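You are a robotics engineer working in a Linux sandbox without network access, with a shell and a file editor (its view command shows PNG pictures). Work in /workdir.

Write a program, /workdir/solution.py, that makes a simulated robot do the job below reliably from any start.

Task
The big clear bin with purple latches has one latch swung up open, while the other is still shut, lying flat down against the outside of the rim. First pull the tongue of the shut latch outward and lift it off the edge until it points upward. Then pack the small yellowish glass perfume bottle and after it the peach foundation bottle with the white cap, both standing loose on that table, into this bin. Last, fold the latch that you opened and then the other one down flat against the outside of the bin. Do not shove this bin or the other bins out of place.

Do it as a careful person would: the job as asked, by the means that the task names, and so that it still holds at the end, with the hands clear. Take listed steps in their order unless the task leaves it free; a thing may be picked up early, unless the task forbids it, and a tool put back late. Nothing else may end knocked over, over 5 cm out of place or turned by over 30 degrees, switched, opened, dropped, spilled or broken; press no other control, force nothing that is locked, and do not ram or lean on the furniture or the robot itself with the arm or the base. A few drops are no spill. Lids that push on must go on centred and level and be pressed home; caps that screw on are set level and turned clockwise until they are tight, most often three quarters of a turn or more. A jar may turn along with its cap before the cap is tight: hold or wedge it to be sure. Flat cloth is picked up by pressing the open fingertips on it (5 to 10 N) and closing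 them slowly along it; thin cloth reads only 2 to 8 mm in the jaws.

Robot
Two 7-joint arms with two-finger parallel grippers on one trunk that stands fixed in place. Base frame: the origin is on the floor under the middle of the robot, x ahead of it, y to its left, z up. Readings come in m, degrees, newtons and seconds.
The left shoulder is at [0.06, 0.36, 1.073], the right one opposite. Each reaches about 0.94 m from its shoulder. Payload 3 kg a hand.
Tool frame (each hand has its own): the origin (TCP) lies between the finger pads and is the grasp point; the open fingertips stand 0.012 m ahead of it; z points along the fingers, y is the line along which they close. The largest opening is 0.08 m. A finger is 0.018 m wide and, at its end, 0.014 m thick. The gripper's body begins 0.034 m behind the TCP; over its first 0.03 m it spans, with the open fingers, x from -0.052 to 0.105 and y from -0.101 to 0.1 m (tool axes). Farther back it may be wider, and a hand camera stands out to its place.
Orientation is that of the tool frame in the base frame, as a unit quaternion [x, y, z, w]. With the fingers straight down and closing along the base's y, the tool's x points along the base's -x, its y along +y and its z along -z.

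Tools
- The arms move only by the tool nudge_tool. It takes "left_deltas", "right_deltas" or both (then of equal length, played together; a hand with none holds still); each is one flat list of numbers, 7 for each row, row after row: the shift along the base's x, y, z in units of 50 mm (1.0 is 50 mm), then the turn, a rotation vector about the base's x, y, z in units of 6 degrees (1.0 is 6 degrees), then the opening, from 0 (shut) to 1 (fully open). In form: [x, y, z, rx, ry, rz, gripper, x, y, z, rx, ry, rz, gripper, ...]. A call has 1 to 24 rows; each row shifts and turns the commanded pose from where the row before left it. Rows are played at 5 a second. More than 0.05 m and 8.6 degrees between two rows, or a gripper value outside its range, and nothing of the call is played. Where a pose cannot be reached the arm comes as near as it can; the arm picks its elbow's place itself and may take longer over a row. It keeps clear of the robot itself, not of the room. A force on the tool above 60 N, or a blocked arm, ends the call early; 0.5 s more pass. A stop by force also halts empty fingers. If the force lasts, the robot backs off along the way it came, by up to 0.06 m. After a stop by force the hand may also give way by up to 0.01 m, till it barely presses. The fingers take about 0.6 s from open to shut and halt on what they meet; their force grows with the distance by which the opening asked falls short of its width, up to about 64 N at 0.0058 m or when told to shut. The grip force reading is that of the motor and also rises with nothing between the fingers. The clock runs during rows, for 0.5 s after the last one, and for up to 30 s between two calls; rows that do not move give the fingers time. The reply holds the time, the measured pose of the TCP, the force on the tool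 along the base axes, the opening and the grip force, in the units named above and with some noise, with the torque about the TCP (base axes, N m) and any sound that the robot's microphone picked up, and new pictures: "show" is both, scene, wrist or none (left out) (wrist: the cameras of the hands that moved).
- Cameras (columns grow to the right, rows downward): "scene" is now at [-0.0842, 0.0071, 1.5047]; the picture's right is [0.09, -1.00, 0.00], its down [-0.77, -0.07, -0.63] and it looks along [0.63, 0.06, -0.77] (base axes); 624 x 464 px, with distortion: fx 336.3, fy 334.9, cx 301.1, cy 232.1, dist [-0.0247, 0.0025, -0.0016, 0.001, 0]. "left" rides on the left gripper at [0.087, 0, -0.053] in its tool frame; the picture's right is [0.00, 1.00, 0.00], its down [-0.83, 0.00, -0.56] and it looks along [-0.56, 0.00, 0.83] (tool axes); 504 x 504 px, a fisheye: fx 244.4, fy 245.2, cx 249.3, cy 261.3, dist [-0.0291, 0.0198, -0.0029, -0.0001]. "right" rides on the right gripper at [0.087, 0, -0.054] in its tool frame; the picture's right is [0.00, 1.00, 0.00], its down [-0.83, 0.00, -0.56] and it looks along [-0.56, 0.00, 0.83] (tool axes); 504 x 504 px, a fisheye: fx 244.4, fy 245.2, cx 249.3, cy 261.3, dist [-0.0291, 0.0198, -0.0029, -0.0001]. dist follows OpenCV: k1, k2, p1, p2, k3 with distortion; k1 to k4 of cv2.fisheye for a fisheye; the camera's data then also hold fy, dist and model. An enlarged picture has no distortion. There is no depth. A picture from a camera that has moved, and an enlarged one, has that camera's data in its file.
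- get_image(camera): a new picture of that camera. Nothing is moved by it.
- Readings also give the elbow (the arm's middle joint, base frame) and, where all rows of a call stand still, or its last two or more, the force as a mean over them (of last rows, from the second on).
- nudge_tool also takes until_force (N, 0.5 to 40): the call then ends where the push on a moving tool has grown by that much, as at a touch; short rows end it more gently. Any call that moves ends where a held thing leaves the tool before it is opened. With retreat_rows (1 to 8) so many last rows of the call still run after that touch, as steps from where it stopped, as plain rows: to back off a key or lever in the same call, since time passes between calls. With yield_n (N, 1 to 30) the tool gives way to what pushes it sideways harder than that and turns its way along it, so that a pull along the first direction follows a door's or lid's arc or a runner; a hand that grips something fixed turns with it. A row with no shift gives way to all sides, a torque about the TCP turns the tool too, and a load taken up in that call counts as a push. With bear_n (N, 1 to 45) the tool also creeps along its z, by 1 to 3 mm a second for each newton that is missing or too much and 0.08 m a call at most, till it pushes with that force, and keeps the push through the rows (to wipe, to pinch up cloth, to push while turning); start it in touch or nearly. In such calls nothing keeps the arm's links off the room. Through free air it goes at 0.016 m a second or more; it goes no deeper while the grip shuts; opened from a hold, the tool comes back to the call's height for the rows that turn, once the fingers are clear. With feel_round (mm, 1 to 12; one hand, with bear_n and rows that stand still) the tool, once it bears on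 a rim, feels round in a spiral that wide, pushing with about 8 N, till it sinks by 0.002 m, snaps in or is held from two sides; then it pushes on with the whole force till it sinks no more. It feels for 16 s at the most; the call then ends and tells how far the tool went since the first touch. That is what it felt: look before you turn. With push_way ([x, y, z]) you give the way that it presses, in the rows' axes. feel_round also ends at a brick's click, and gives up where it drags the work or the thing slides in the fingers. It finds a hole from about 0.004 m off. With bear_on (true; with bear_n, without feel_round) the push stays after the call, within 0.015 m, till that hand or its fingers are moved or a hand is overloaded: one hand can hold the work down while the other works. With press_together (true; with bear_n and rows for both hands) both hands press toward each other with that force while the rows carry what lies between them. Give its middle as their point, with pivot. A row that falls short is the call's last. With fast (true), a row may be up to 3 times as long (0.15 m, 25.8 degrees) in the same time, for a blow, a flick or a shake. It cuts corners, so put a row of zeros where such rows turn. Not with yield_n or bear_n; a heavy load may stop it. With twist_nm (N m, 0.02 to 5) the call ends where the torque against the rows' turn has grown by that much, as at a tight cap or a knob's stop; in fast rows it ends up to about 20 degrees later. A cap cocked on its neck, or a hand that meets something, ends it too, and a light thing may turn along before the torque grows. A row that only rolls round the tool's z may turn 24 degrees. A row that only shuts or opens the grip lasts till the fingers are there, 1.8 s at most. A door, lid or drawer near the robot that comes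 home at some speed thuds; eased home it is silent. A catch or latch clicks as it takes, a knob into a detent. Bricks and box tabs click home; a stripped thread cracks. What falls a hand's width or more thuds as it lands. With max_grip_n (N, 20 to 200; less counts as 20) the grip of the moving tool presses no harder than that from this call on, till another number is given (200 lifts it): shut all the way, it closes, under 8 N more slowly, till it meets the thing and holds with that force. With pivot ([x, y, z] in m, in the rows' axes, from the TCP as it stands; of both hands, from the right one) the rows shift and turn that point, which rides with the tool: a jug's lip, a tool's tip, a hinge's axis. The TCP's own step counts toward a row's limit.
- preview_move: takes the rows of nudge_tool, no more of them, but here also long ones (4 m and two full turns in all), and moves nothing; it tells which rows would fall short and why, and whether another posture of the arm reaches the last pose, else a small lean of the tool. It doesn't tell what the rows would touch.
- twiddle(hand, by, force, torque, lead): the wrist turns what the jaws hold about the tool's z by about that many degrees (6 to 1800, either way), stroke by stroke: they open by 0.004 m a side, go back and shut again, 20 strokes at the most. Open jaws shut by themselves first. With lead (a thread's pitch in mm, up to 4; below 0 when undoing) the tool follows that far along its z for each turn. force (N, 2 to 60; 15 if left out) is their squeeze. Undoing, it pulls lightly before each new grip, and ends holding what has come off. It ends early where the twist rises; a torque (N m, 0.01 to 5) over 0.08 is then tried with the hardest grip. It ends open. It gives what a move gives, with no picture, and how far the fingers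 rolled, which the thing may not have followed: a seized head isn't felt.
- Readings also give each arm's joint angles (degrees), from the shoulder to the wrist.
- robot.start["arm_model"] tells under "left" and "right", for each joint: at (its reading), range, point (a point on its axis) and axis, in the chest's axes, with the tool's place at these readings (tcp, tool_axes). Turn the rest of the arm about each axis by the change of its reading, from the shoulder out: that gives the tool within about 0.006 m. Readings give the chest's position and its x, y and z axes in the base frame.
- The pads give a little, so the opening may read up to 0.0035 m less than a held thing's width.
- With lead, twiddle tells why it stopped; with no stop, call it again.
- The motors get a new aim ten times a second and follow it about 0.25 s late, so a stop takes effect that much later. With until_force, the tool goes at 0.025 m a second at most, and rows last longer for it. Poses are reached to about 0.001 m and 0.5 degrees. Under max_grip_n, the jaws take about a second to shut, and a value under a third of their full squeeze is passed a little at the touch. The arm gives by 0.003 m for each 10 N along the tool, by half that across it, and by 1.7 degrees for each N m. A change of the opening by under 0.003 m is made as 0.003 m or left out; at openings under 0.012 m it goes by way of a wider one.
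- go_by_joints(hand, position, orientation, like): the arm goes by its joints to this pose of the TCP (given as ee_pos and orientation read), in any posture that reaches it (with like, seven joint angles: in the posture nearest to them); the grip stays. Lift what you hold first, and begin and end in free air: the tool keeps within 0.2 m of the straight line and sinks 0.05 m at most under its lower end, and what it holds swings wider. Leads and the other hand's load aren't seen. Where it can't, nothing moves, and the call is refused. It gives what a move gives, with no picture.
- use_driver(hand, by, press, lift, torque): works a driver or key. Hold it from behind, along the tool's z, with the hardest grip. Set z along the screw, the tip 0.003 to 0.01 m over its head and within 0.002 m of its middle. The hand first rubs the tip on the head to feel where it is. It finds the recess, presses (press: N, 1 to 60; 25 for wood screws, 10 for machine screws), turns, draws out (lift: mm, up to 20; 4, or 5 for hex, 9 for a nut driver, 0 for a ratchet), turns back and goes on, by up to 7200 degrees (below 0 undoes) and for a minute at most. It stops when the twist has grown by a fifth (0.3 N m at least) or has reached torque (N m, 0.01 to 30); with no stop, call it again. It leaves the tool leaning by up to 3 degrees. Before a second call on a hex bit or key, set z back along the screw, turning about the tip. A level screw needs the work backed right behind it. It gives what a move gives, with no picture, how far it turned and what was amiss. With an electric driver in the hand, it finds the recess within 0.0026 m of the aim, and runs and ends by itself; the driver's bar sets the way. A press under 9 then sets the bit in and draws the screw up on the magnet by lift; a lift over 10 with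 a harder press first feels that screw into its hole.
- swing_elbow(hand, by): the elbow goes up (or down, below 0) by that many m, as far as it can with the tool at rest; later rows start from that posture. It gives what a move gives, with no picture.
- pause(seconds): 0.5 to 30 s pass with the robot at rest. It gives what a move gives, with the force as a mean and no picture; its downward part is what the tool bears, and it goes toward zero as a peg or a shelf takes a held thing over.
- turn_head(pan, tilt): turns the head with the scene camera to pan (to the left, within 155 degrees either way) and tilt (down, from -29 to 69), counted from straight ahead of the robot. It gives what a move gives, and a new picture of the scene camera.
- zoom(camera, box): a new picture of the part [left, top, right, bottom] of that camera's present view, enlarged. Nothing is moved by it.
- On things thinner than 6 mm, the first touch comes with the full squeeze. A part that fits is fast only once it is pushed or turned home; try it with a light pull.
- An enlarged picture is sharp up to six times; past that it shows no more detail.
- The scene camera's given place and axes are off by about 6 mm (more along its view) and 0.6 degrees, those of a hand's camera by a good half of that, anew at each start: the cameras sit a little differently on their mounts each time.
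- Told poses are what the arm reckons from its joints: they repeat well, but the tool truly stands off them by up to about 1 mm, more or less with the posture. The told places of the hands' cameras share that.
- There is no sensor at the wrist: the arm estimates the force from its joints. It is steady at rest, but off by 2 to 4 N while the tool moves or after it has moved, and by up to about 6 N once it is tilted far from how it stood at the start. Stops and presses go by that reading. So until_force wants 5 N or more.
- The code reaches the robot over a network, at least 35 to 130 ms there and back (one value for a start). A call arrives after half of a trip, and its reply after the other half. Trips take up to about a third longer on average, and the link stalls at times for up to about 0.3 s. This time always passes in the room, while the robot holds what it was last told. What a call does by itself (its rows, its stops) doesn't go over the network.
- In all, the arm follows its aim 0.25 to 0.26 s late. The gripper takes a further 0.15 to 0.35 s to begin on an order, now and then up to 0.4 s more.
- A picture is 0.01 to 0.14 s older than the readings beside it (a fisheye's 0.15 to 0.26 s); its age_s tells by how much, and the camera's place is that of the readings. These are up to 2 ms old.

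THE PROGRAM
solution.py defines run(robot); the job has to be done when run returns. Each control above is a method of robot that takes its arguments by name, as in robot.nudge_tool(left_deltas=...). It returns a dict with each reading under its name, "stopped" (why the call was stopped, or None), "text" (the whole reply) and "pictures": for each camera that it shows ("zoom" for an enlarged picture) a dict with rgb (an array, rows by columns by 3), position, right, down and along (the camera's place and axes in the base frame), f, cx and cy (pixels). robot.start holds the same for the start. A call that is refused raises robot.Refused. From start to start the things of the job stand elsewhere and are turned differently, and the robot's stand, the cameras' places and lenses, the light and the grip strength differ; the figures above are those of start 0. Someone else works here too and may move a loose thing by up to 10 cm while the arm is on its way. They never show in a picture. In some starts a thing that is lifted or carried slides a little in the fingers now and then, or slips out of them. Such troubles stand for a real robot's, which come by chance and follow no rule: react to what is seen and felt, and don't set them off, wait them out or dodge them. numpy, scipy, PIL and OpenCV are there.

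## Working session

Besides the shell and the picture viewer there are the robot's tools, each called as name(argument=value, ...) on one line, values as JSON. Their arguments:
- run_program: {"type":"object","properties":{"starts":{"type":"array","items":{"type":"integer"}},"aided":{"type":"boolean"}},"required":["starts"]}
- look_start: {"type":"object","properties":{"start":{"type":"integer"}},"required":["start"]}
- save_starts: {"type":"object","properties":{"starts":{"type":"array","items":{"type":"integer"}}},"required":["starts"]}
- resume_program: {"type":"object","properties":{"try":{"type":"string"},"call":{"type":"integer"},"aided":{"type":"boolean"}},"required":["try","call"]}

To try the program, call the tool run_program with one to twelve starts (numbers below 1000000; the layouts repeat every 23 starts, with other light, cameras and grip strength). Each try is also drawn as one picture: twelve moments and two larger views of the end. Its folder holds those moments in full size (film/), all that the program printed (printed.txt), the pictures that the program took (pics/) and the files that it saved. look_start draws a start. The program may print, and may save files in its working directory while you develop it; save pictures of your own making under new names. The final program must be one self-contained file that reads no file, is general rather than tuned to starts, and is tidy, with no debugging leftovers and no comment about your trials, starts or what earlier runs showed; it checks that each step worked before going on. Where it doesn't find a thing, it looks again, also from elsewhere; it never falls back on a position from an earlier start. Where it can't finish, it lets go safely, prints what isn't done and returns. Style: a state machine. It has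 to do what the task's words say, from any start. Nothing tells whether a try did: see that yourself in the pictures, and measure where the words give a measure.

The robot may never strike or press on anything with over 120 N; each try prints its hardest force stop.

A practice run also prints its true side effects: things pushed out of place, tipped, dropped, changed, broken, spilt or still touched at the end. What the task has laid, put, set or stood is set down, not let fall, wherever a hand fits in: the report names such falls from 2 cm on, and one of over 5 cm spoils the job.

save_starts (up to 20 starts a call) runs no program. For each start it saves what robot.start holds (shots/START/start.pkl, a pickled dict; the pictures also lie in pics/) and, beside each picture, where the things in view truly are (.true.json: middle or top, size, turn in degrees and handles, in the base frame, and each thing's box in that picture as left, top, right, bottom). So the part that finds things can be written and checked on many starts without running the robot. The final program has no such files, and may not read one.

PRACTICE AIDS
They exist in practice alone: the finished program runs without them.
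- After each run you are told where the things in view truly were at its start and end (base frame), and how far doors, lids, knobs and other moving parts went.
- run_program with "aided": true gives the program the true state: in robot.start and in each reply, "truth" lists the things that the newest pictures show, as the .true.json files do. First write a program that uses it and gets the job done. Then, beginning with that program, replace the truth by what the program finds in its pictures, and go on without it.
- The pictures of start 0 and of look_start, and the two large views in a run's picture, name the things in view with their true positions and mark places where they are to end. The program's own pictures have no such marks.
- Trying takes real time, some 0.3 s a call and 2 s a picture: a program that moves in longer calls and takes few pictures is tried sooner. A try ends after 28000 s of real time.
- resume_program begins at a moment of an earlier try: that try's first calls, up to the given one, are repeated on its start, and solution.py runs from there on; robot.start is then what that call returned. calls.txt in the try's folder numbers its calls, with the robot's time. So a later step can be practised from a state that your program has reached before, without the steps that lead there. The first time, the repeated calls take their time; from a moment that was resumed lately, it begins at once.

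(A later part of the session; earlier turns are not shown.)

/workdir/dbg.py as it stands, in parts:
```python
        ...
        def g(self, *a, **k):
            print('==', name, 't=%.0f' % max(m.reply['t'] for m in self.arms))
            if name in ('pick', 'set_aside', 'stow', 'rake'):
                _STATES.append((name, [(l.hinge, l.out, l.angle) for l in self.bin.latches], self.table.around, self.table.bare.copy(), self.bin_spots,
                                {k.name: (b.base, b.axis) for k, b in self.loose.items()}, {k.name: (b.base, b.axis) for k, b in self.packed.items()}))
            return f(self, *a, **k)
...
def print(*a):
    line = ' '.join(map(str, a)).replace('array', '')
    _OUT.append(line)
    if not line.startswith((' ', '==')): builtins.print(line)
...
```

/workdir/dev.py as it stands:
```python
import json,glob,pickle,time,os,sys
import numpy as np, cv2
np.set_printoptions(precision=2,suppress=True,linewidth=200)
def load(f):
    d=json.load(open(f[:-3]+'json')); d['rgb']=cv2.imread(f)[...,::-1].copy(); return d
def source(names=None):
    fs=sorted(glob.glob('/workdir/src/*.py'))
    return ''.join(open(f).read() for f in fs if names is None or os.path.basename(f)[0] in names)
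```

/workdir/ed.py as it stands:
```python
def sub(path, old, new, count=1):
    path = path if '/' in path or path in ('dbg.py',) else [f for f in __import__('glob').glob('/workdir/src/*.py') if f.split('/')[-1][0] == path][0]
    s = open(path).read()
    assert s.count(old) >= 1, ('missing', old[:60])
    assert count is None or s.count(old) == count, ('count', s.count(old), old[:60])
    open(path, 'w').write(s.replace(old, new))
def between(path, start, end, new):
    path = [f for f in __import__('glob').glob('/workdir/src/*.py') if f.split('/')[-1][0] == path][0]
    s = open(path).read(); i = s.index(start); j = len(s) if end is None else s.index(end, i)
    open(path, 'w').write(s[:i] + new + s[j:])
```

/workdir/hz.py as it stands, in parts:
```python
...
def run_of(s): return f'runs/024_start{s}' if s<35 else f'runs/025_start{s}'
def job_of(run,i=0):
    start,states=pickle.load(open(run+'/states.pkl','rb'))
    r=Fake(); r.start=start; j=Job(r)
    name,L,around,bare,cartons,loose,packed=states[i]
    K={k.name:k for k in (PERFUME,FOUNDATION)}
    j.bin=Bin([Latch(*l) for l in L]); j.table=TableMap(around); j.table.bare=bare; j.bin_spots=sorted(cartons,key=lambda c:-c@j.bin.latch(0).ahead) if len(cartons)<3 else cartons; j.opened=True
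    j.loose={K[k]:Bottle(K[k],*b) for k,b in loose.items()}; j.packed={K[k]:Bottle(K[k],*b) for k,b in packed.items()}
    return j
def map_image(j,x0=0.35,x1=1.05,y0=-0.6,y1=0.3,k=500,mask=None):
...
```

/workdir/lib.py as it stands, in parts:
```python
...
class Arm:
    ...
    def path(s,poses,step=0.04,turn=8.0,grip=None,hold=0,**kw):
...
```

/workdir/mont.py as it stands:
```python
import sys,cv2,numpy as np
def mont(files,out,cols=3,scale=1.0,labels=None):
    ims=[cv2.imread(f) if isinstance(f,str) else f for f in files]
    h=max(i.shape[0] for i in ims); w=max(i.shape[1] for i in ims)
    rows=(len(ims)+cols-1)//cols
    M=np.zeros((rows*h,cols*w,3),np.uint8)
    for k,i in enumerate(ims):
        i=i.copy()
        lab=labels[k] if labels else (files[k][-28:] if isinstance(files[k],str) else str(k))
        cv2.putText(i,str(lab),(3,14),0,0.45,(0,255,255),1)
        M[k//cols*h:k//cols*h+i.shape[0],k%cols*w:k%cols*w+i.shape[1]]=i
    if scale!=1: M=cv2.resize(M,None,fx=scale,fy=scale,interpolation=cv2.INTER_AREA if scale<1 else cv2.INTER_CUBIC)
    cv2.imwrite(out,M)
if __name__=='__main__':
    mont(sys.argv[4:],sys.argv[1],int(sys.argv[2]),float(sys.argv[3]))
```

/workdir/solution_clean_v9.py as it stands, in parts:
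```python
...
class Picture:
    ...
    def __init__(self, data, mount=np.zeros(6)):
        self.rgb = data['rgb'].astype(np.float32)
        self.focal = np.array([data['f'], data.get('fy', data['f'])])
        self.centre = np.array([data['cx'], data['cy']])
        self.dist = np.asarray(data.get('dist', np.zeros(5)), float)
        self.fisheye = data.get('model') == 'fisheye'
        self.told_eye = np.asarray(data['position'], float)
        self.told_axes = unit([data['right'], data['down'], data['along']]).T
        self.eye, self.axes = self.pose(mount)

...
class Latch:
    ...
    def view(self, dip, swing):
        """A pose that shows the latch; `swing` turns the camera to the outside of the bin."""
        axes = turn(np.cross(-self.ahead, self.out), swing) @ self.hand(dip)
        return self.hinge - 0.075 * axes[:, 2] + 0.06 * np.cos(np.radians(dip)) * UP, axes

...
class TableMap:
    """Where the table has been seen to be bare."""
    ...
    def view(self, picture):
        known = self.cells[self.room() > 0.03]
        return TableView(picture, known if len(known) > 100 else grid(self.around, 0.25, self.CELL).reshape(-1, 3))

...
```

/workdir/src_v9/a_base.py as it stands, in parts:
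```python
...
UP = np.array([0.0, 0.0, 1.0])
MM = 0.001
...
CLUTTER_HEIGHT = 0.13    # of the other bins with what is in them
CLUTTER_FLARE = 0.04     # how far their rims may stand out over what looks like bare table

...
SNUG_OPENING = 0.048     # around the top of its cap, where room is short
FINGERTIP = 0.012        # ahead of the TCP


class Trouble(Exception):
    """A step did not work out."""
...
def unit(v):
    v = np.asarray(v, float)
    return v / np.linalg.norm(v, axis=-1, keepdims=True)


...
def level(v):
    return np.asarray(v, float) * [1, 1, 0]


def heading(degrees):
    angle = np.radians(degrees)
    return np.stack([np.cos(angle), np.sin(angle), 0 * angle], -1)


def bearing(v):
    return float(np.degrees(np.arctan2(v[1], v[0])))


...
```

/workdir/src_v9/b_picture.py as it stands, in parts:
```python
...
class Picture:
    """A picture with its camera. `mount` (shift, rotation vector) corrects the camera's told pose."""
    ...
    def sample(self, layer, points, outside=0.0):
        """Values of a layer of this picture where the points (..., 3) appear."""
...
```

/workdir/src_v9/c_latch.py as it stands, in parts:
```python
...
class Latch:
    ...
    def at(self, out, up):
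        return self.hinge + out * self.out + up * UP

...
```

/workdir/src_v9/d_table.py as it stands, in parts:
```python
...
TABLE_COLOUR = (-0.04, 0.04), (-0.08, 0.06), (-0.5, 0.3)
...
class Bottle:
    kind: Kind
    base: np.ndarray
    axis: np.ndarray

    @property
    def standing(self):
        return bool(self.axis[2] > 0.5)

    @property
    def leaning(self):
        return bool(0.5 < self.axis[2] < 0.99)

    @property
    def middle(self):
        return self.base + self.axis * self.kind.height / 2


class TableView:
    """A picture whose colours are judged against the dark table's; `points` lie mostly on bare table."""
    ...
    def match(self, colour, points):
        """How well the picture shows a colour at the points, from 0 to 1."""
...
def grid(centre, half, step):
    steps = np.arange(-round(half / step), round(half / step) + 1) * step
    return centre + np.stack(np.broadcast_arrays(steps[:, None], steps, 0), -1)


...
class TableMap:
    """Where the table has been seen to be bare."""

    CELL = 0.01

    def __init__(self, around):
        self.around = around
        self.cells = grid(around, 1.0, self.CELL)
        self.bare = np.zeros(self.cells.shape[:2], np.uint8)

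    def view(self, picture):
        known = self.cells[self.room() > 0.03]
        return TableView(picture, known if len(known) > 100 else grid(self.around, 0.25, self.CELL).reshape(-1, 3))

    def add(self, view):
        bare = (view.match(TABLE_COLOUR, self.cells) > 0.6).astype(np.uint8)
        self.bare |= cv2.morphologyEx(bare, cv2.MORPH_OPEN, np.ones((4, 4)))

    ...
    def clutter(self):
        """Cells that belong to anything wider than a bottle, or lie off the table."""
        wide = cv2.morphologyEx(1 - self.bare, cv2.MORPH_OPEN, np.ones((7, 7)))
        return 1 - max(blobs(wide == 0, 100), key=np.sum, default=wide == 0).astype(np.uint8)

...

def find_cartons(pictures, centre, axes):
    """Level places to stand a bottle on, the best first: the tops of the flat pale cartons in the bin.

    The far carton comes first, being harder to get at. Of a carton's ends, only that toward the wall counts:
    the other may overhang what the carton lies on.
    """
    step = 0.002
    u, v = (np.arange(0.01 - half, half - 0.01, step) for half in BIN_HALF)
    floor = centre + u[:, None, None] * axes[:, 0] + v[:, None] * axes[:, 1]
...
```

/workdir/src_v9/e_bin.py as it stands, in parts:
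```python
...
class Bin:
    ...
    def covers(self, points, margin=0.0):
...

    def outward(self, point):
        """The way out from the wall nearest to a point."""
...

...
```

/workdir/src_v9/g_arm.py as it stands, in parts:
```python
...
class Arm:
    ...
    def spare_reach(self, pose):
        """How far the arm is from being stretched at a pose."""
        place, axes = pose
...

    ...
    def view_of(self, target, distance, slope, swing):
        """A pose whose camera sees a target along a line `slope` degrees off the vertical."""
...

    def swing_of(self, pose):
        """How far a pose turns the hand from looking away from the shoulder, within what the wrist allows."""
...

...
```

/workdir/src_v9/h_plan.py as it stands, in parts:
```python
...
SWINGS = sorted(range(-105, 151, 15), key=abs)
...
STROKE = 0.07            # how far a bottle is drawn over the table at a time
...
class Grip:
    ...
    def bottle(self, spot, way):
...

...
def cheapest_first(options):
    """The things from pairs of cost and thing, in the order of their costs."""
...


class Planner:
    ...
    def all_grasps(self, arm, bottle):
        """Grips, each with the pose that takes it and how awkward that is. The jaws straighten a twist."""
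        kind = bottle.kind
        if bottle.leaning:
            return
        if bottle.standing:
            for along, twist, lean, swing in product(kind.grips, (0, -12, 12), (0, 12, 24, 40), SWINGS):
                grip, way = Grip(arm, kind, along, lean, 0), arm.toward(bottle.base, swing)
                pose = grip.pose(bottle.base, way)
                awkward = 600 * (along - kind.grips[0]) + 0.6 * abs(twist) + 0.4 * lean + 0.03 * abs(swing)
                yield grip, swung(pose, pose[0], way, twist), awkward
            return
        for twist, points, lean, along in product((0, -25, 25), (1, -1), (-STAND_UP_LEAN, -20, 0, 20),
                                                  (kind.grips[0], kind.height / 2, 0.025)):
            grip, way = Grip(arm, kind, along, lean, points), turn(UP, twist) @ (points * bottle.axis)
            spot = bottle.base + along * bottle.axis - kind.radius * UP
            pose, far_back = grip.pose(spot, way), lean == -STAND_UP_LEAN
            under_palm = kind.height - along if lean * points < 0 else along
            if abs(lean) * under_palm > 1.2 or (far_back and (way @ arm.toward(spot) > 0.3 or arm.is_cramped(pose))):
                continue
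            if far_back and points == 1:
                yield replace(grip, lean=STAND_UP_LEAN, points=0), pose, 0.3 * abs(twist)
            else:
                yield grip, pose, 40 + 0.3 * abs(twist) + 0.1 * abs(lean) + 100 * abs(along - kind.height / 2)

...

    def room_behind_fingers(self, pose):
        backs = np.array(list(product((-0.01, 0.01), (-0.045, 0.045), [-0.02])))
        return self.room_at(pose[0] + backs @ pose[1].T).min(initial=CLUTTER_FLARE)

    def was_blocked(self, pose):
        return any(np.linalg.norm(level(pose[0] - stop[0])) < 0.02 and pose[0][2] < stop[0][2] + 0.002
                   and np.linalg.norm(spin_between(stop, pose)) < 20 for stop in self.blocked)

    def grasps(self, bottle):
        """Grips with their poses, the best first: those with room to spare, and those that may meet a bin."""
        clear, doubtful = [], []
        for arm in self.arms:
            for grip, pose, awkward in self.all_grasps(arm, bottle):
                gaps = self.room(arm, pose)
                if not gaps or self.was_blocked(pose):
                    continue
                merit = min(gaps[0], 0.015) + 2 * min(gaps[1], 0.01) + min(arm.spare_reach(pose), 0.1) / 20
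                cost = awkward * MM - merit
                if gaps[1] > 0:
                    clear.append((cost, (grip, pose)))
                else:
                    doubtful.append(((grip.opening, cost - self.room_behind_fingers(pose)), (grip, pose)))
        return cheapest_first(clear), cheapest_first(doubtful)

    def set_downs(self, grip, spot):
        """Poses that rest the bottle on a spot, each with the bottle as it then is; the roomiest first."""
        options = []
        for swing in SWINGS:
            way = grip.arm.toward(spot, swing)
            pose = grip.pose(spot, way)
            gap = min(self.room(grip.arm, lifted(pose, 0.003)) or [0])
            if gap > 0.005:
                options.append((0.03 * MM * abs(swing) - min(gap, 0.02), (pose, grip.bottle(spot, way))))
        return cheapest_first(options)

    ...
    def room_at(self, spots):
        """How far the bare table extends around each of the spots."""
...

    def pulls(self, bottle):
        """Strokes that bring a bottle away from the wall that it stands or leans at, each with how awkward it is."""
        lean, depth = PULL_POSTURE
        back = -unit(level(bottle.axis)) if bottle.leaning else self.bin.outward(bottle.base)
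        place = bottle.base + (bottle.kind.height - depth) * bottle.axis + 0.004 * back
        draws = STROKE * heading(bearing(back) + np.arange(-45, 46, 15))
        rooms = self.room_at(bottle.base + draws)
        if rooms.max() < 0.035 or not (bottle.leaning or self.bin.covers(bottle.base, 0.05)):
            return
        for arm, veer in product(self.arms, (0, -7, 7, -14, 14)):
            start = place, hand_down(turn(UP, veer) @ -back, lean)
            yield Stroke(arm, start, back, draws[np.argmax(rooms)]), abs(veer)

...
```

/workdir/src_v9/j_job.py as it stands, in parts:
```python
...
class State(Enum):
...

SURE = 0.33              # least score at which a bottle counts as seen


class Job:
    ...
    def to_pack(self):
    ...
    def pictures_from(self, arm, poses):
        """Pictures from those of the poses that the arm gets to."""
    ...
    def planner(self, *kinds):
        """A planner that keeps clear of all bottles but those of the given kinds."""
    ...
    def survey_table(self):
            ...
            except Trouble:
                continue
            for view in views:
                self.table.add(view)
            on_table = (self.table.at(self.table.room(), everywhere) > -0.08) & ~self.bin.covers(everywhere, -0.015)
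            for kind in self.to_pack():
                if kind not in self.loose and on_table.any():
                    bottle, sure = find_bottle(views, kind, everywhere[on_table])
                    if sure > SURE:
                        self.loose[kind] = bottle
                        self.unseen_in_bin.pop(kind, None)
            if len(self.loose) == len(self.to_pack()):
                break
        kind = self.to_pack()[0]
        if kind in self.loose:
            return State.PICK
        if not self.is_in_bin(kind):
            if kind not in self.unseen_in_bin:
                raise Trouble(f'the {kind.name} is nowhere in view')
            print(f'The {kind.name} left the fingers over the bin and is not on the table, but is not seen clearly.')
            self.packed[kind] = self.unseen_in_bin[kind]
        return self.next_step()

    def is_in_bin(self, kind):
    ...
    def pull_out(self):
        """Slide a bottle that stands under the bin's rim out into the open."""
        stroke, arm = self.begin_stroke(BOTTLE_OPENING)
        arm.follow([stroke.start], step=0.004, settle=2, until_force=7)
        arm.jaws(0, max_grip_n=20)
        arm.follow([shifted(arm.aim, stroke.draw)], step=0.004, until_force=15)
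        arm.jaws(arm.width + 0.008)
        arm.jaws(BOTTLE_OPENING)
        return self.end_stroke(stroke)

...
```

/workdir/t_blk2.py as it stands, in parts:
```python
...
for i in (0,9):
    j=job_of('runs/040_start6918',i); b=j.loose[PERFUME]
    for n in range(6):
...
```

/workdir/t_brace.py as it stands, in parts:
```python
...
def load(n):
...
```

View /workdir/v/a.png

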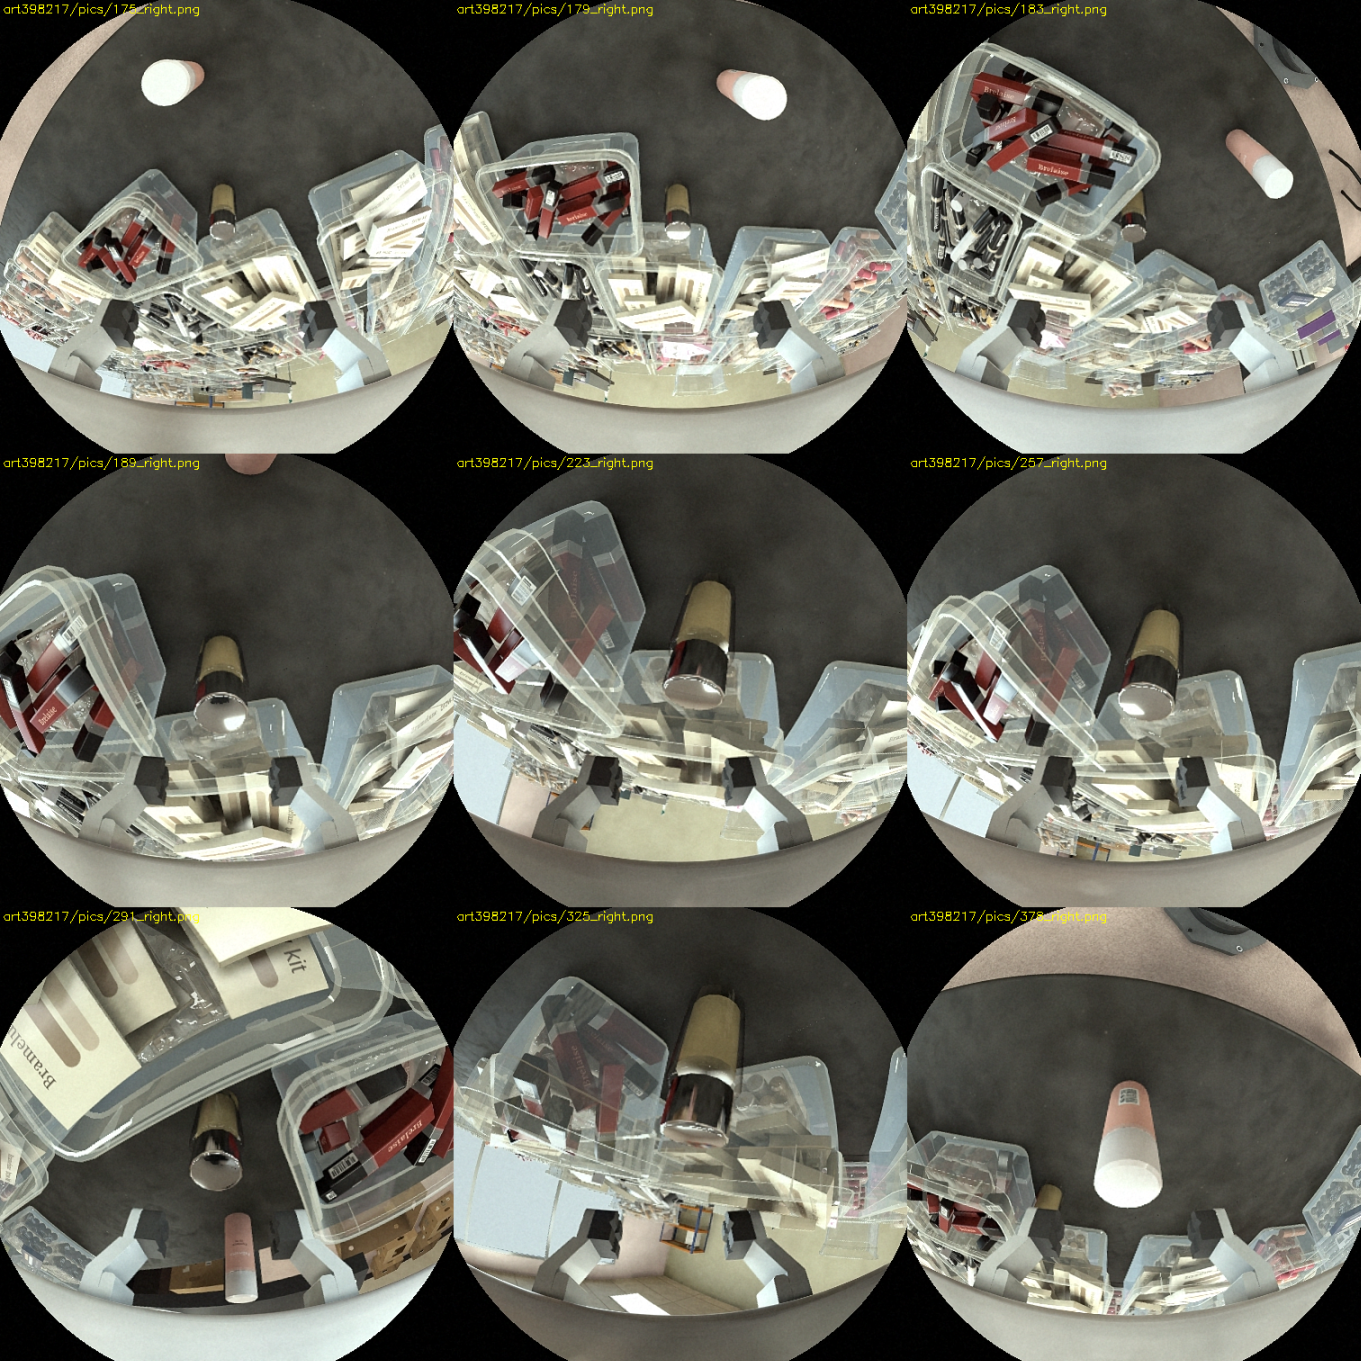

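```bash
cd /workdir && sed -n '335,348p' runs/066_start398217/calls.txt | paste -sd' '; cat > solution.py <<'E'
import numpy as np
def show(tag,r):
    t=[(x['centre'],x.get('tilt')) for x in r.get('truth',[]) if 'perfume' in x['name']]
    print(tag,np.round(r['right_ee_pos'],3),round(r['right_width']*1000,1),r['right_force'],t,str(r['stopped'])[:60])
def run(robot):
    n=lambda rows,**k: robot.nudge_tool(right_deltas=[float(v) for row in rows for v in row],show='wrist',**k)
    show('down',n([[0.002,-0.002,-0.1,0,0,0,0.6]]*10+[[0]*6+[0.6]]*2,until_force=9))
    show('shut',n([[0]*7]*3,max_grip_n=35))
    for i in range(7): show('up',n([[0,0,0.133,0,0,0,0]]*3+[[0]*7]*2))
E
```

```text
335 406.5 s nudge_tool 336 411.9 s nudge_tool 337 412.0 s get_image 338 415.3 s nudge_tool 339 417.6 s nudge_tool 340 419.2 s nudge_tool 341 421.2 s nudge_tool 342 422.4 s nudge_tool 343 426.9 s nudge_tool 344 428.0 s nudge_tool 345 429.4 s nudge_tool 346 430.9 s nudge_tool 347 432.1 s nudge_tool 348 432.2 s preview_move
```

resume_program(try="066_start398217", call=337, aided=true)

```text
start 398217: the program ran to its end; ended at 428 s after 9 calls; force stops 0; side effects: foundations found is still touched; perfume bottle was dropped, not set down; slim perfume bottle was let fall 7 cm into its place; picture: runs/068_start398217/film.png
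truly, at the start (base frame, m): purple bin latch middle [0.722, 0.104, 0.914], turned to 0.0 degrees (shut 0.0, open 180.0); slim perfume bottle middle [0.836, -0.3, 0.791], turned -16.0 degrees; brow kit bin middle [0.718, 0.292, 0.836], turned 1.0 degrees; peach foundation bottle middle [0.671, -0.248, 0.805], turned 68.0 degrees; purple bin latch middle [0.713, 0.48, 0.931], turned to 180.0 degrees (shut 0.0, open 180.0)
truly, at the end (base frame, m): purple bin latch middle [0.723, 0.106, 0.931], turned to 180.0 degrees (shut 0.0, open 180.0); slim perfume bottle middle [0.817, -0.329, 0.791], turned -18.0 degrees; brow kit bin middle [0.718, 0.294, 0.836], turned 2.0 degrees; peach foundation bottle middle [0.671, -0.25, 0.946], turned 66.0 degrees; purple bin latch middle [0.713, 0.482, 0.931], turned to 180.0 degrees (shut 0.0, open 180.0); brick lipstick middle [0.782, -0.398, 0.82], turned 62.0 degrees; brick lipstick middle [0.809, -0.403, 0.835], turned 20.0 degrees; brick lipstick middle [0.786, -0.381, 0.787], turned -4.0 degrees; brick lipstick middle [0.837, -0.389, 0.814], turned 21.0 degrees; brick lipstick middle [0.807, -0.365, 0.757], turned -89.0 degrees; brick lipstick middle [0.818, -0.381, 0.772], turned -165.0 degrees; brick lipstick middle [0.815, -0.442, 0.82], turned 20.0 degrees; brick lipstick middle [0.815, -0.459, 0.835], turned 5.0 degrees; brick lipstick middle [0.772, -0.49, 0.829], turned -5.0 degrees; lipstick bin middle [0.806, -0.447, 0.8], turned 1.0 degrees; lipstick bag middle [0.811, -0.447, 0.797], turned -3.0 degrees
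truly, parts that move: purple bin latch turns from 0 (shut) to 180 (open) degrees: 0 at the start, 0 to 0 on the way, 0 at the end; purple bin latch turns from 0 (shut) to 180 (open) degrees: 180 at the start, 180 to 180 on the way, 180 at the end; purple bin latch turns from 0 (shut) to 180 (open) degrees: 0 at the start, 0 to 13.1 on the way, 13.1 at the end; purple bin latch turns from 0 (shut) to 180 (open) degrees: 180 at the start, 180 to 180 on the way, 180 at the end; purple bin latch turns from 0 (shut) to 180 (open) degrees: 11.6 at the start, 11.6 to 180 on the way, 180 at the end; purple bin latch turns from 0 (shut) to 180 (open) degrees: 180 at the start, 180 to 180 on the way, 180 at the end
down [ 0.672 -0.25   0.846] 48.2 [-1.1, 0.3, 0.6] [([0.817, -0.329, 0.791], 0)] None
shut [ 0.672 -0.25   0.846] 35.6 [-1.1, 0.4, 0.6] [([0.817, -0.329, 0.791], 0)] None
up [ 0.672 -0.25   0.866] 35.4 [-0.8, -1.0, -1.1] [([0.817, -0.329, 0.791], 0)] None
up [ 0.672 -0.25   0.886] 35.4 [-2.5, -0.3, -0.4] [([0.817, -0.329, 0.791], 0)] None
up [ 0.672 -0.25   0.906] 35.4 [-1.7, 0.9, -2.8] [([0.817, -0.329, 0.791], 0)] None
up [ 0.672 -0.25   0.926] 35.4 [-0.5, 1.0, -1.2] [([0.817, -0.329, 0.791], 0)] None
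up [ 0.672 -0.25   0.946] 35.4 [-1.1, -1.3, -1.6] [([0.817, -0.329, 0.791], 0)] None
up [ 0.672 -0.25   0.966] 35.4 [-1.3, 0.3, -1.3] [([0.817, -0.329, 0.791], 0)] None
up [ 0.672 -0.25   0.987] 35.4 [-0.3, 0.4, -1.4] [([0.817, -0.329, 0.791], 0)] None
```

```bash
cd /workdir && sed -i 's/\[0.002,-0.002,-0.1/[0,0,-0.1/' solution.py && cat >> solution.py <<'E'
    print([(x['name'],x['centre'],x['size']) for x in robot.get_image(camera='right')['truth'] if x['name'].endswith('bin')])
E
```

```text
(no output)
```

resume_program(try="066_start398217", call=287, aided=true)

```text
start 398217: the program ran to its end; ended at 366 s after 10 calls; force stops 0; side effects: perfume bottle was dropped, not set down; slim perfume bottle was let fall 6 cm into its place; picture: runs/069_start398217/film.png
truly, at the start (base frame, m): purple bin latch middle [0.722, 0.104, 0.914], turned to 0.0 degrees (shut 0.0, open 180.0); slim perfume bottle middle [0.836, -0.3, 0.791], turned -16.0 degrees; brow kit bin middle [0.718, 0.292, 0.836], turned 1.0 degrees; peach foundation bottle middle [0.671, -0.248, 0.805], turned 68.0 degrees; purple bin latch middle [0.713, 0.48, 0.931], turned to 180.0 degrees (shut 0.0, open 180.0)
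truly, at the end (base frame, m): purple bin latch middle [0.723, 0.106, 0.931], turned to 180.0 degrees (shut 0.0, open 180.0); slim perfume bottle middle [0.768, -0.33, 0.763], turned -83.0 degrees; brow kit bin middle [0.718, 0.294, 0.836], turned 2.0 degrees; peach foundation bottle middle [0.671, -0.248, 0.805], turned 68.0 degrees; purple bin latch middle [0.713, 0.482, 0.931], turned to 180.0 degrees (shut 0.0, open 180.0); brick lipstick middle [0.809, -0.403, 0.835], turned 20.0 degrees; brick lipstick middle [0.837, -0.389, 0.814], turned 21.0 degrees; cream brow kit middle [0.972, -0.269, 0.845], turned -1.0 degrees; brick lipstick middle [0.782, -0.398, 0.82], turned 97.0 degrees; cream brow kit middle [1.013, -0.327, 0.864], turned 123.0 degrees; brick lipstick middle [0.815, -0.442, 0.82], turned 20.0 degrees; brick lipstick middle [0.785, -0.381, 0.787], turned -4.0 degrees; brick lipstick middle [0.815, -0.459, 0.835], turned -3.0 degrees; cream brow kit middle [0.992, -0.3, 0.827], turned -4.0 degrees; brick lipstick middle [0.817, -0.381, 0.772], turned -166.0 degrees; cream brow kit middle [0.973, -0.369, 0.815], turned 179.0 degrees
truly, parts that move: purple bin latch turns from 0 (shut) to 180 (open) degrees: 0 at the start, 0 to 0 on the way, 0 at the end; purple bin latch turns from 0 (shut) to 180 (open) degrees: 180 at the start, 180 to 180 on the way, 180 at the end; purple bin latch turns from 0 (shut) to 180 (open) degrees: 0 at the start, 0 to 13.1 on the way, 13.1 at the end; purple bin latch turns from 0 (shut) to 180 (open) degrees: 180 at the start, 180 to 180 on the way, 180 at the end; purple bin latch turns from 0 (shut) to 180 (open) degrees: 11.6 at the start, 11.6 to 180 on the way, 180 at the end; purple bin latch turns from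 0 (shut) to 180 (open) degrees: 180 at the start, 180 to 180 on the way, 180 at the end
down [ 0.838 -0.301  0.832] 48.0 [-4.3, -2.1, 3.3] [([0.836, -0.3, 0.791], 0)] None
shut [ 0.838 -0.301  0.832] 33.3 [-2.6, 2.3, 0.2] [([0.835, -0.301, 0.791], 1)] None
up [ 0.838 -0.301  0.851] 33.2 [-2.9, 1.1, -2.4] [([0.835, -0.302, 0.81], 2)] None
up [ 0.838 -0.301  0.871] 33.1 [-3.2, 0.7, -3.4] [([0.835, -0.302, 0.83], 2)] None
up [ 0.838 -0.301  0.891] 33.1 [-3.1, 1.4, -3.3] [([0.835, -0.301, 0.85], 2)] None
up [ 0.838 -0.301  0.912] 27.8 [-3.1, -1.2, -0.1] [([0.802, -0.325, 0.794], 30)] stopped in row 4 (right hand): the held thing left the tool;
up [ 0.838 -0.302  0.931] 0.0 [-2.0, 0.7, 0.0] [([0.768, -0.33, 0.763], 90)] None
up [ 0.838 -0.302  0.952] 0.0 [-2.3, 1.3, -0.5] [([0.768, -0.33, 0.763], 90)] None
up [ 0.838 -0.301  0.972] 0.0 [-1.4, 1.9, -0.7] [([0.768, -0.33, 0.763], 90)] None
[('brow kit bin', [0.718, 0.294, 0.836], [0.257, 0.37, 0.18])]
```

```bash
cd /workdir && export OMP_NUM_THREADS=1 && python3 - <<'E'
import json,glob,collections
S=collections.defaultdict(set)
for f in glob.glob('shots/*/pics/*.true.json')+glob.glob('shots/*/*.true.json'):
    d=json.load(open(f)); d=d if isinstance(d,list) else d.get('things',d)
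    for t in d:
        if t['name'].endswith('bin'): S[t['name']].add(tuple(t['size']))
for k,v in S.items(): print(k,list(v)[:3])
E
cat > t_carve.py <<'E'
from hz import *
def views_of(e):
    out=[]
    for d,m,png in e[2]:
        d=dict(d); d['rgb']=cv2.imdecode(png,1); out.append(TableView(Picture(d,m),e[7].astype(float)))
    return out
if __name__=='__main__':
    L=pickle.load(open('runs/067_start398217/log.pkl','rb'))
    V=views_of(L[0])+views_of(L[2])
    c=np.array([0.837,-0.3,0.746]); ims=[]
    for z in (0,0.108):
      for v in V:
        G=grid(c+z*UP,0.11,0.001)[::-1,::-1]
        im=np.dstack([v.sample(v.picture.rgb[...,i],G) for i in (2,1,0)]).astype(np.uint8).copy()
        m=(v.match(TABLE_COLOUR,G)>0.6)
        if z==0: im[m]=(im[m]*0.5+np.array([90,0,0])).astype(np.uint8)
        cv2.circle(im,(110,110),18,(0,255,0),1); ims.append(im)
    mont(ims,'v/a.png',6,1.1,[np.round(v.picture.eye-c,2) for v in V]*2)
E
python3 t_carve.py
```

```text
brow kit bin [(0.257, 0.37, 0.18)]
```

View /workdir/v/a.png

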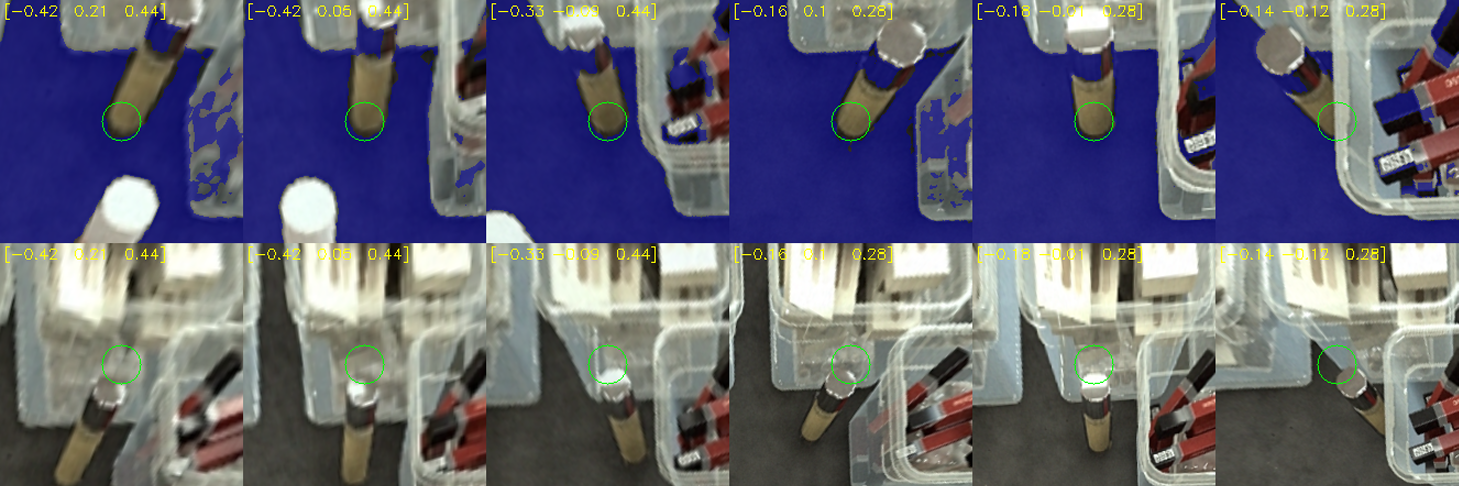

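```bash
cd /workdir && cp solution_clean_v9.py solution.py && export OMP_NUM_THREADS=1 && cat > t_c18.py <<'E'
from t_carve import *
import glob,json
def first_views(run):
    if run.startswith('runs/066'):
        V=[]; L=pickle.load(open('runs/067_start398217/log.pkl','rb'))
        for n in (162,166,170,175,179,183):
            f=f'{run}/pics/{n}_right'; d=json.load(open(f+'.json')); d['rgb']=cv2.imread(f+'.png')[...,::-1]; d.setdefault('f',d.get('fx'))
            V.append(Picture(d,L[0][2][0][1]))
        return V
    L=pickle.load(open(run+'/log.pkl','rb')); P=[]; seen=set()
    for e in L:
        if len(e[2])==1: break
        for d,m,png in e[2]:
            k=tuple(d['position'])
            if k not in seen:
                seen.add(k); d=dict(d); d['rgb']=cv2.imdecode(png,1); P.append(Picture(d,m))
    return P
def rebuilt(run):
    j=job_of(run.replace('066','067'),0); j.table=TableMap(j.table.around)
    P=first_views(run)
    for i in range(0,len(P),3):
        for v in [j.table.view(p) for p in P[i:i+3]]: j.table.add(v)
    return j
RUNS=['runs/025_start41','runs/040_start6918','runs/042_start9218','runs/065_start4618','runs/066_start398217','runs/067_start398217']
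def add_strict(self,view):
    spots=self.cells[:,:,None]+grid(np.zeros(3),self.CELL/3,self.CELL/3).reshape(-1,3)
    bare=(view.match(TABLE_COLOUR,spots).min(2)>0.6).astype(np.uint8)
    self.bare|=cv2.morphologyEx(bare,cv2.MORPH_OPEN,np.ones((4,4)))
if __name__=='__main__':
    ims=[]
    for f in (TableMap.add,add_strict):
        TableMap.add=f
        for r in RUNS: ims.append(map_image(rebuilt(r),0.68,0.98,-0.45,-0.15,700)[0])
    mont(ims,'v/a.png',6,1.0,[r[5:] for r in RUNS]*2)
E
python3 t_c18.py
```

```text
(no output)
```

View /workdir/v/a.png

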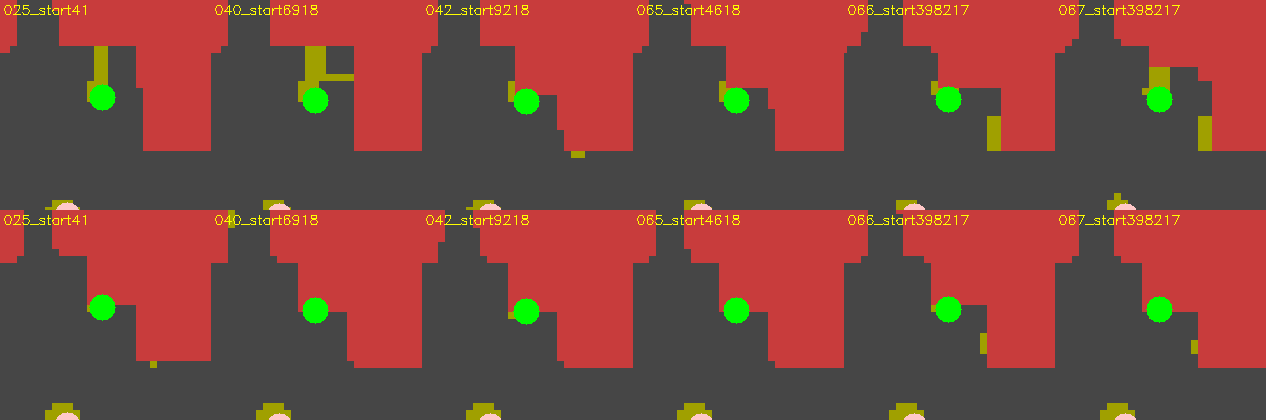

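```bash
cd /workdir && export OMP_NUM_THREADS=1 && diff -rq src src_v9; python3 - <<'E'
from ed import *
sub('d','''    """Where the table has been seen to be bare."""

    CELL = 0.01

    def __init__(self, around):
        self.around = around
        self.cells = grid(around, 1.0, self.CELL)
''','''    """Where the table has been seen to be bare."""

    def __init__(self, around, cell=0.01):
        self.around, self.cell = around, cell
        self.cells = grid(around, 100 * cell, cell)
''')
sub('d','self.CELL','self.cell',None)
sub('d','''Cells that belong to anything wider than a bottle, or lie off the table.''','''Cells that belong to anything over six cells wide, or lie off the table.''')
sub('d','''    axis: np.ndarray

    @property
    def standing''','''    axis: np.ndarray
    nook: 'TableMap' = None     # the room between the rims around it, if it stands near other bins

    @property
    def standing''')
sub('d','''def find_cartons(''','''def map_nook(view, bottle):
    """A fine map of the opening that the other bins' rims leave around a bottle, from a view straight down on it."""
    nook = TableMap(bottle.base + CLUTTER_RIM * UP, cell=0.002)
    nook.add(view)
    nook.bare |= np.linalg.norm(nook.cells - nook.around, axis=2) < bottle.kind.radius + 0.004
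    return nook


def find_cartons(''')
sub('a','''CLUTTER_FLARE = 0.04 ''','''CLUTTER_RIM = 0.11       # the height of their rims
CLUTTER_FLARE = 0.04 ''')
between('h','''    def room_behind_fingers''','''    def was_blocked''','')
between('h','''        clear, doubtful = [], []
''','''    def set_downs''','''        clear, doubtful = [], []
        around = bottle.nook or self.table
        room = around.room()
        for arm in self.arms:
            for grip, pose, awkward in self.all_grasps(arm, bottle):
                gaps = self.room(arm, pose)
                if not gaps or self.was_blocked(pose):
                    continue
                cost = awkward * MM - min(gaps[0], 0.015) - min(arm.spare_reach(pose), 0.1) / 20
                if gaps[1] > 0:
                    clear.append((cost - 2 * min(gaps[1], 0.01), (grip, pose)))
                else:
                    behind_fingers = around.at(room, pose[0] + FINGER_BACKS @ pose[1].T).min(initial=CLUTTER_FLARE)
                    doubtful.append(((grip.opening, cost - behind_fingers), (grip, pose)))
        return cheapest_first(clear), cheapest_first(doubtful)

''')
sub('a','''FINGERTIP = 0.012        # ahead of the TCP
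''','''FINGERTIP = 0.012        # ahead of the TCP
FINGER_BACKS = np.array(list(product((-0.01, 0.01), (-0.045, 0.045), [-0.02])))
''')
sub('h','''            for along, twist, lean, swing in product(kind.grips, (0, -12, 12), (0, 12, 24, 40), SWINGS):
''','''            holds = [*product(kind.grips[:1], (0, -12, 12)), (kind.grips[1], 0)]
            for (along, twist), lean, swing in product(holds, (0, 12, 24, 40), SWINGS):
''')
sub('h','''    def pulls(self, bottle):''','''    def way_out(self, bottle):
        """The level direction away from the wall that a bottle stands or leans at."""
        if bottle.leaning:
            return -unit(level(bottle.axis))
        if self.bin.covers(bottle.base, 0.05):
            return self.bin.outward(bottle.base)
        ways = heading(np.arange(0, 360, 15))
        return heading(bearing(self.room_at(bottle.base + STROKE * ways) @ ways))

    def pulls(self, bottle):''')
sub('h','''Strokes that bring a bottle away from the wall that it stands or leans at, each''','''Strokes that bring a standing or leaning bottle away from a wall, each''')
sub('h','''-unit(level(bottle.axis)) if bottle.leaning else self.bin.outward(bottle.base)
''','''self.way_out(bottle)
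''')
sub('h',''' or not (bottle.leaning or self.bin.covers(bottle.base, 0.05)):''',':')
sub('j','''            if sure > SURE:
                self.loose[kind] = bottle
                return bottle
        self.misses.append(near)
        raise Trouble(f'the {kind.name} is not where it was seen')
''','''            if sure > SURE:
                self.loose[kind] = bottle
                if bottle.standing and cdist(self.planner().guessed, [bottle.middle]).min(initial=1.0) < NOOK_RADIUS:
                    self.look_down_on(arm, bottle)
                return bottle
        self.misses.append(near)
        raise Trouble(f'the {kind.name} is not where it was seen')

    def look_down_on(self, arm, bottle):
        """See the room between a bottle and the bins behind it, which the bottle hides in slanting views."""
        for picture in self.pictures_from(arm, [arm.view_of(bottle.base, 0.35, 0, 105)]):
            view = self.table.view(picture)
            self.table.add(view)
            bottle.nook = map_nook(view, bottle)
''')
sub('j','''SURE = 0.33              # least score at which a bottle counts as seen
''','''SURE = 0.33              # least score at which a bottle counts as seen
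NOOK_RADIUS = 0.09       # a bottle so near another bin gets a look from straight above
''')
sub('j','''Slide a bottle that stands under the bin's rim out''','''Slide a bottle that stands under a bin's rim out''')
E
cat src/*.py > solution.py; python3 lint.py; cat > /tmp/near.py <<'E'
import sys; sys.path.insert(0,'/workdir')
from hz import *
for s in range(23,46):
    j=job_of(run_of(s),1 if s<35 and s!=28 else 0); G=j.planner().guessed
    print(s-23,[int(1000*cdist(G,[b.middle]).min()) for b in j.loose.values()],end='; ')
E
python3 /tmp/near.py; echo; python3 t_plan.py | awk '$1==2||$1==9||$1==14||$1==18||$1==20||/FAIL/'
cat > nook.py <<'E'

# ---- development: only the first pick
def _harness():
    def next_step(self):
        self.opened = True
        return State.FIND_CARTONS if len(self.to_pack()) == 2 else State.DONE
    Job.next_step = next_step
    sa = Job.set_aside
    Job.set_aside = lambda self: (sa(self), State.DONE)[1]
    mn = map_nook
    def mn_(view, b):
        n = mn(view, b); G = n.cells[50:151, 50:151]
        im = np.dstack([view.sample(view.picture.rgb[..., i], G) for i in (2, 1, 0)]); free = n.room()[50:151, 50:151] > 0
        im[free] = im[free] * 0.5 + [90, 0, 0]
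        cv2.imwrite('nook%d.png' % len(_OUT), cv2.resize(im[::-1, ::-1].astype(np.uint8), None, fx=2, fy=2, interpolation=0)); return n
    globals()['map_nook'] = mn_
    cm = Job.choose_move
    def cm_(self, b, pack):
        c, d = self.planner(b.kind).grasps(b); m = cm(self, b, pack); R = b.nook and b.nook.room()
        f = lambda g, p: 'a%.0f l%d t%.0f s%.0f r%.0f' % (g.along * 1000, g.lean, np.degrees(np.arcsin(p[1][2, 1])), g.arm.swing_of(p), 1000 * b.nook.at(R, p[0] + FINGER_BACKS @ p[1].T).min() if b.nook else 99)
        print('    CHOSE', m and f(m.grip, m.grasp), 'clear', len(c), [f(*x) for x in d[:3]]); return m
    Job.choose_move = cm_
_harness()
E
cat src/*.py dbg.py nook.py > solution.py
```

```text
1811 lines
0 [189, 285]; 1 [248, 215]; 2 [77, 101]; 3 [141, 115]; 4 [166, 104]; 5 [99, 75]; 6 [186, 307]; 7 [124, 105]; 8 [163, 151]; 9 [72, 182]; 10 [142, 116]; 11 [91, 105]; 12 [116, 49]; 13 [145, 316]; 14 [55, 167]; 15 [157, 109]; 16 [133, 203]; 17 [239, 106]; 18 [20, 128]; 19 [143, 85]; 20 [63, 171]; 21 [83, 170]; 22 [165, 83]; 
2 1.3s R a65 l0 r12 s-45 g30/1 h300>bin0 | C!R a100 l0 r0 s0 g30/24 h340>bin1
9 1.7s R a65 l40 r0 s-60 g15/18 h240>114 | L a65 l0 r0 s75 g14/30 h320>bin0 | L a100 l0 r0 s0 g30/30 h340>bin1
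14 2.2s R a65 l40 r0 s0 g30/13 h240>132 | L a65 l0 r0 s30 g23/30 h320>bin0 | R a100 l0 r0 s0 g30/30 h150>152 | L a100 l0 r0 s0 g30/30 h340>bin1
18 1.8s R a85 l24 r-0 s-45 g30/-18 h260>152 | L a65 l0 r0 s15 g28/30 h320>bin0 | L a100 l24 r0 s0 g30/30 h340>bin1
20 2.1s R a65 l24 r0 s-90 g22/6 h240>73 | L a65 l0 r0 s120 g14/30 h320>bin0 | R a100 l0 r0 s0 g30/30 h150>73 | L a100 l0 r0 s120 g19/30 h340>bin1
```

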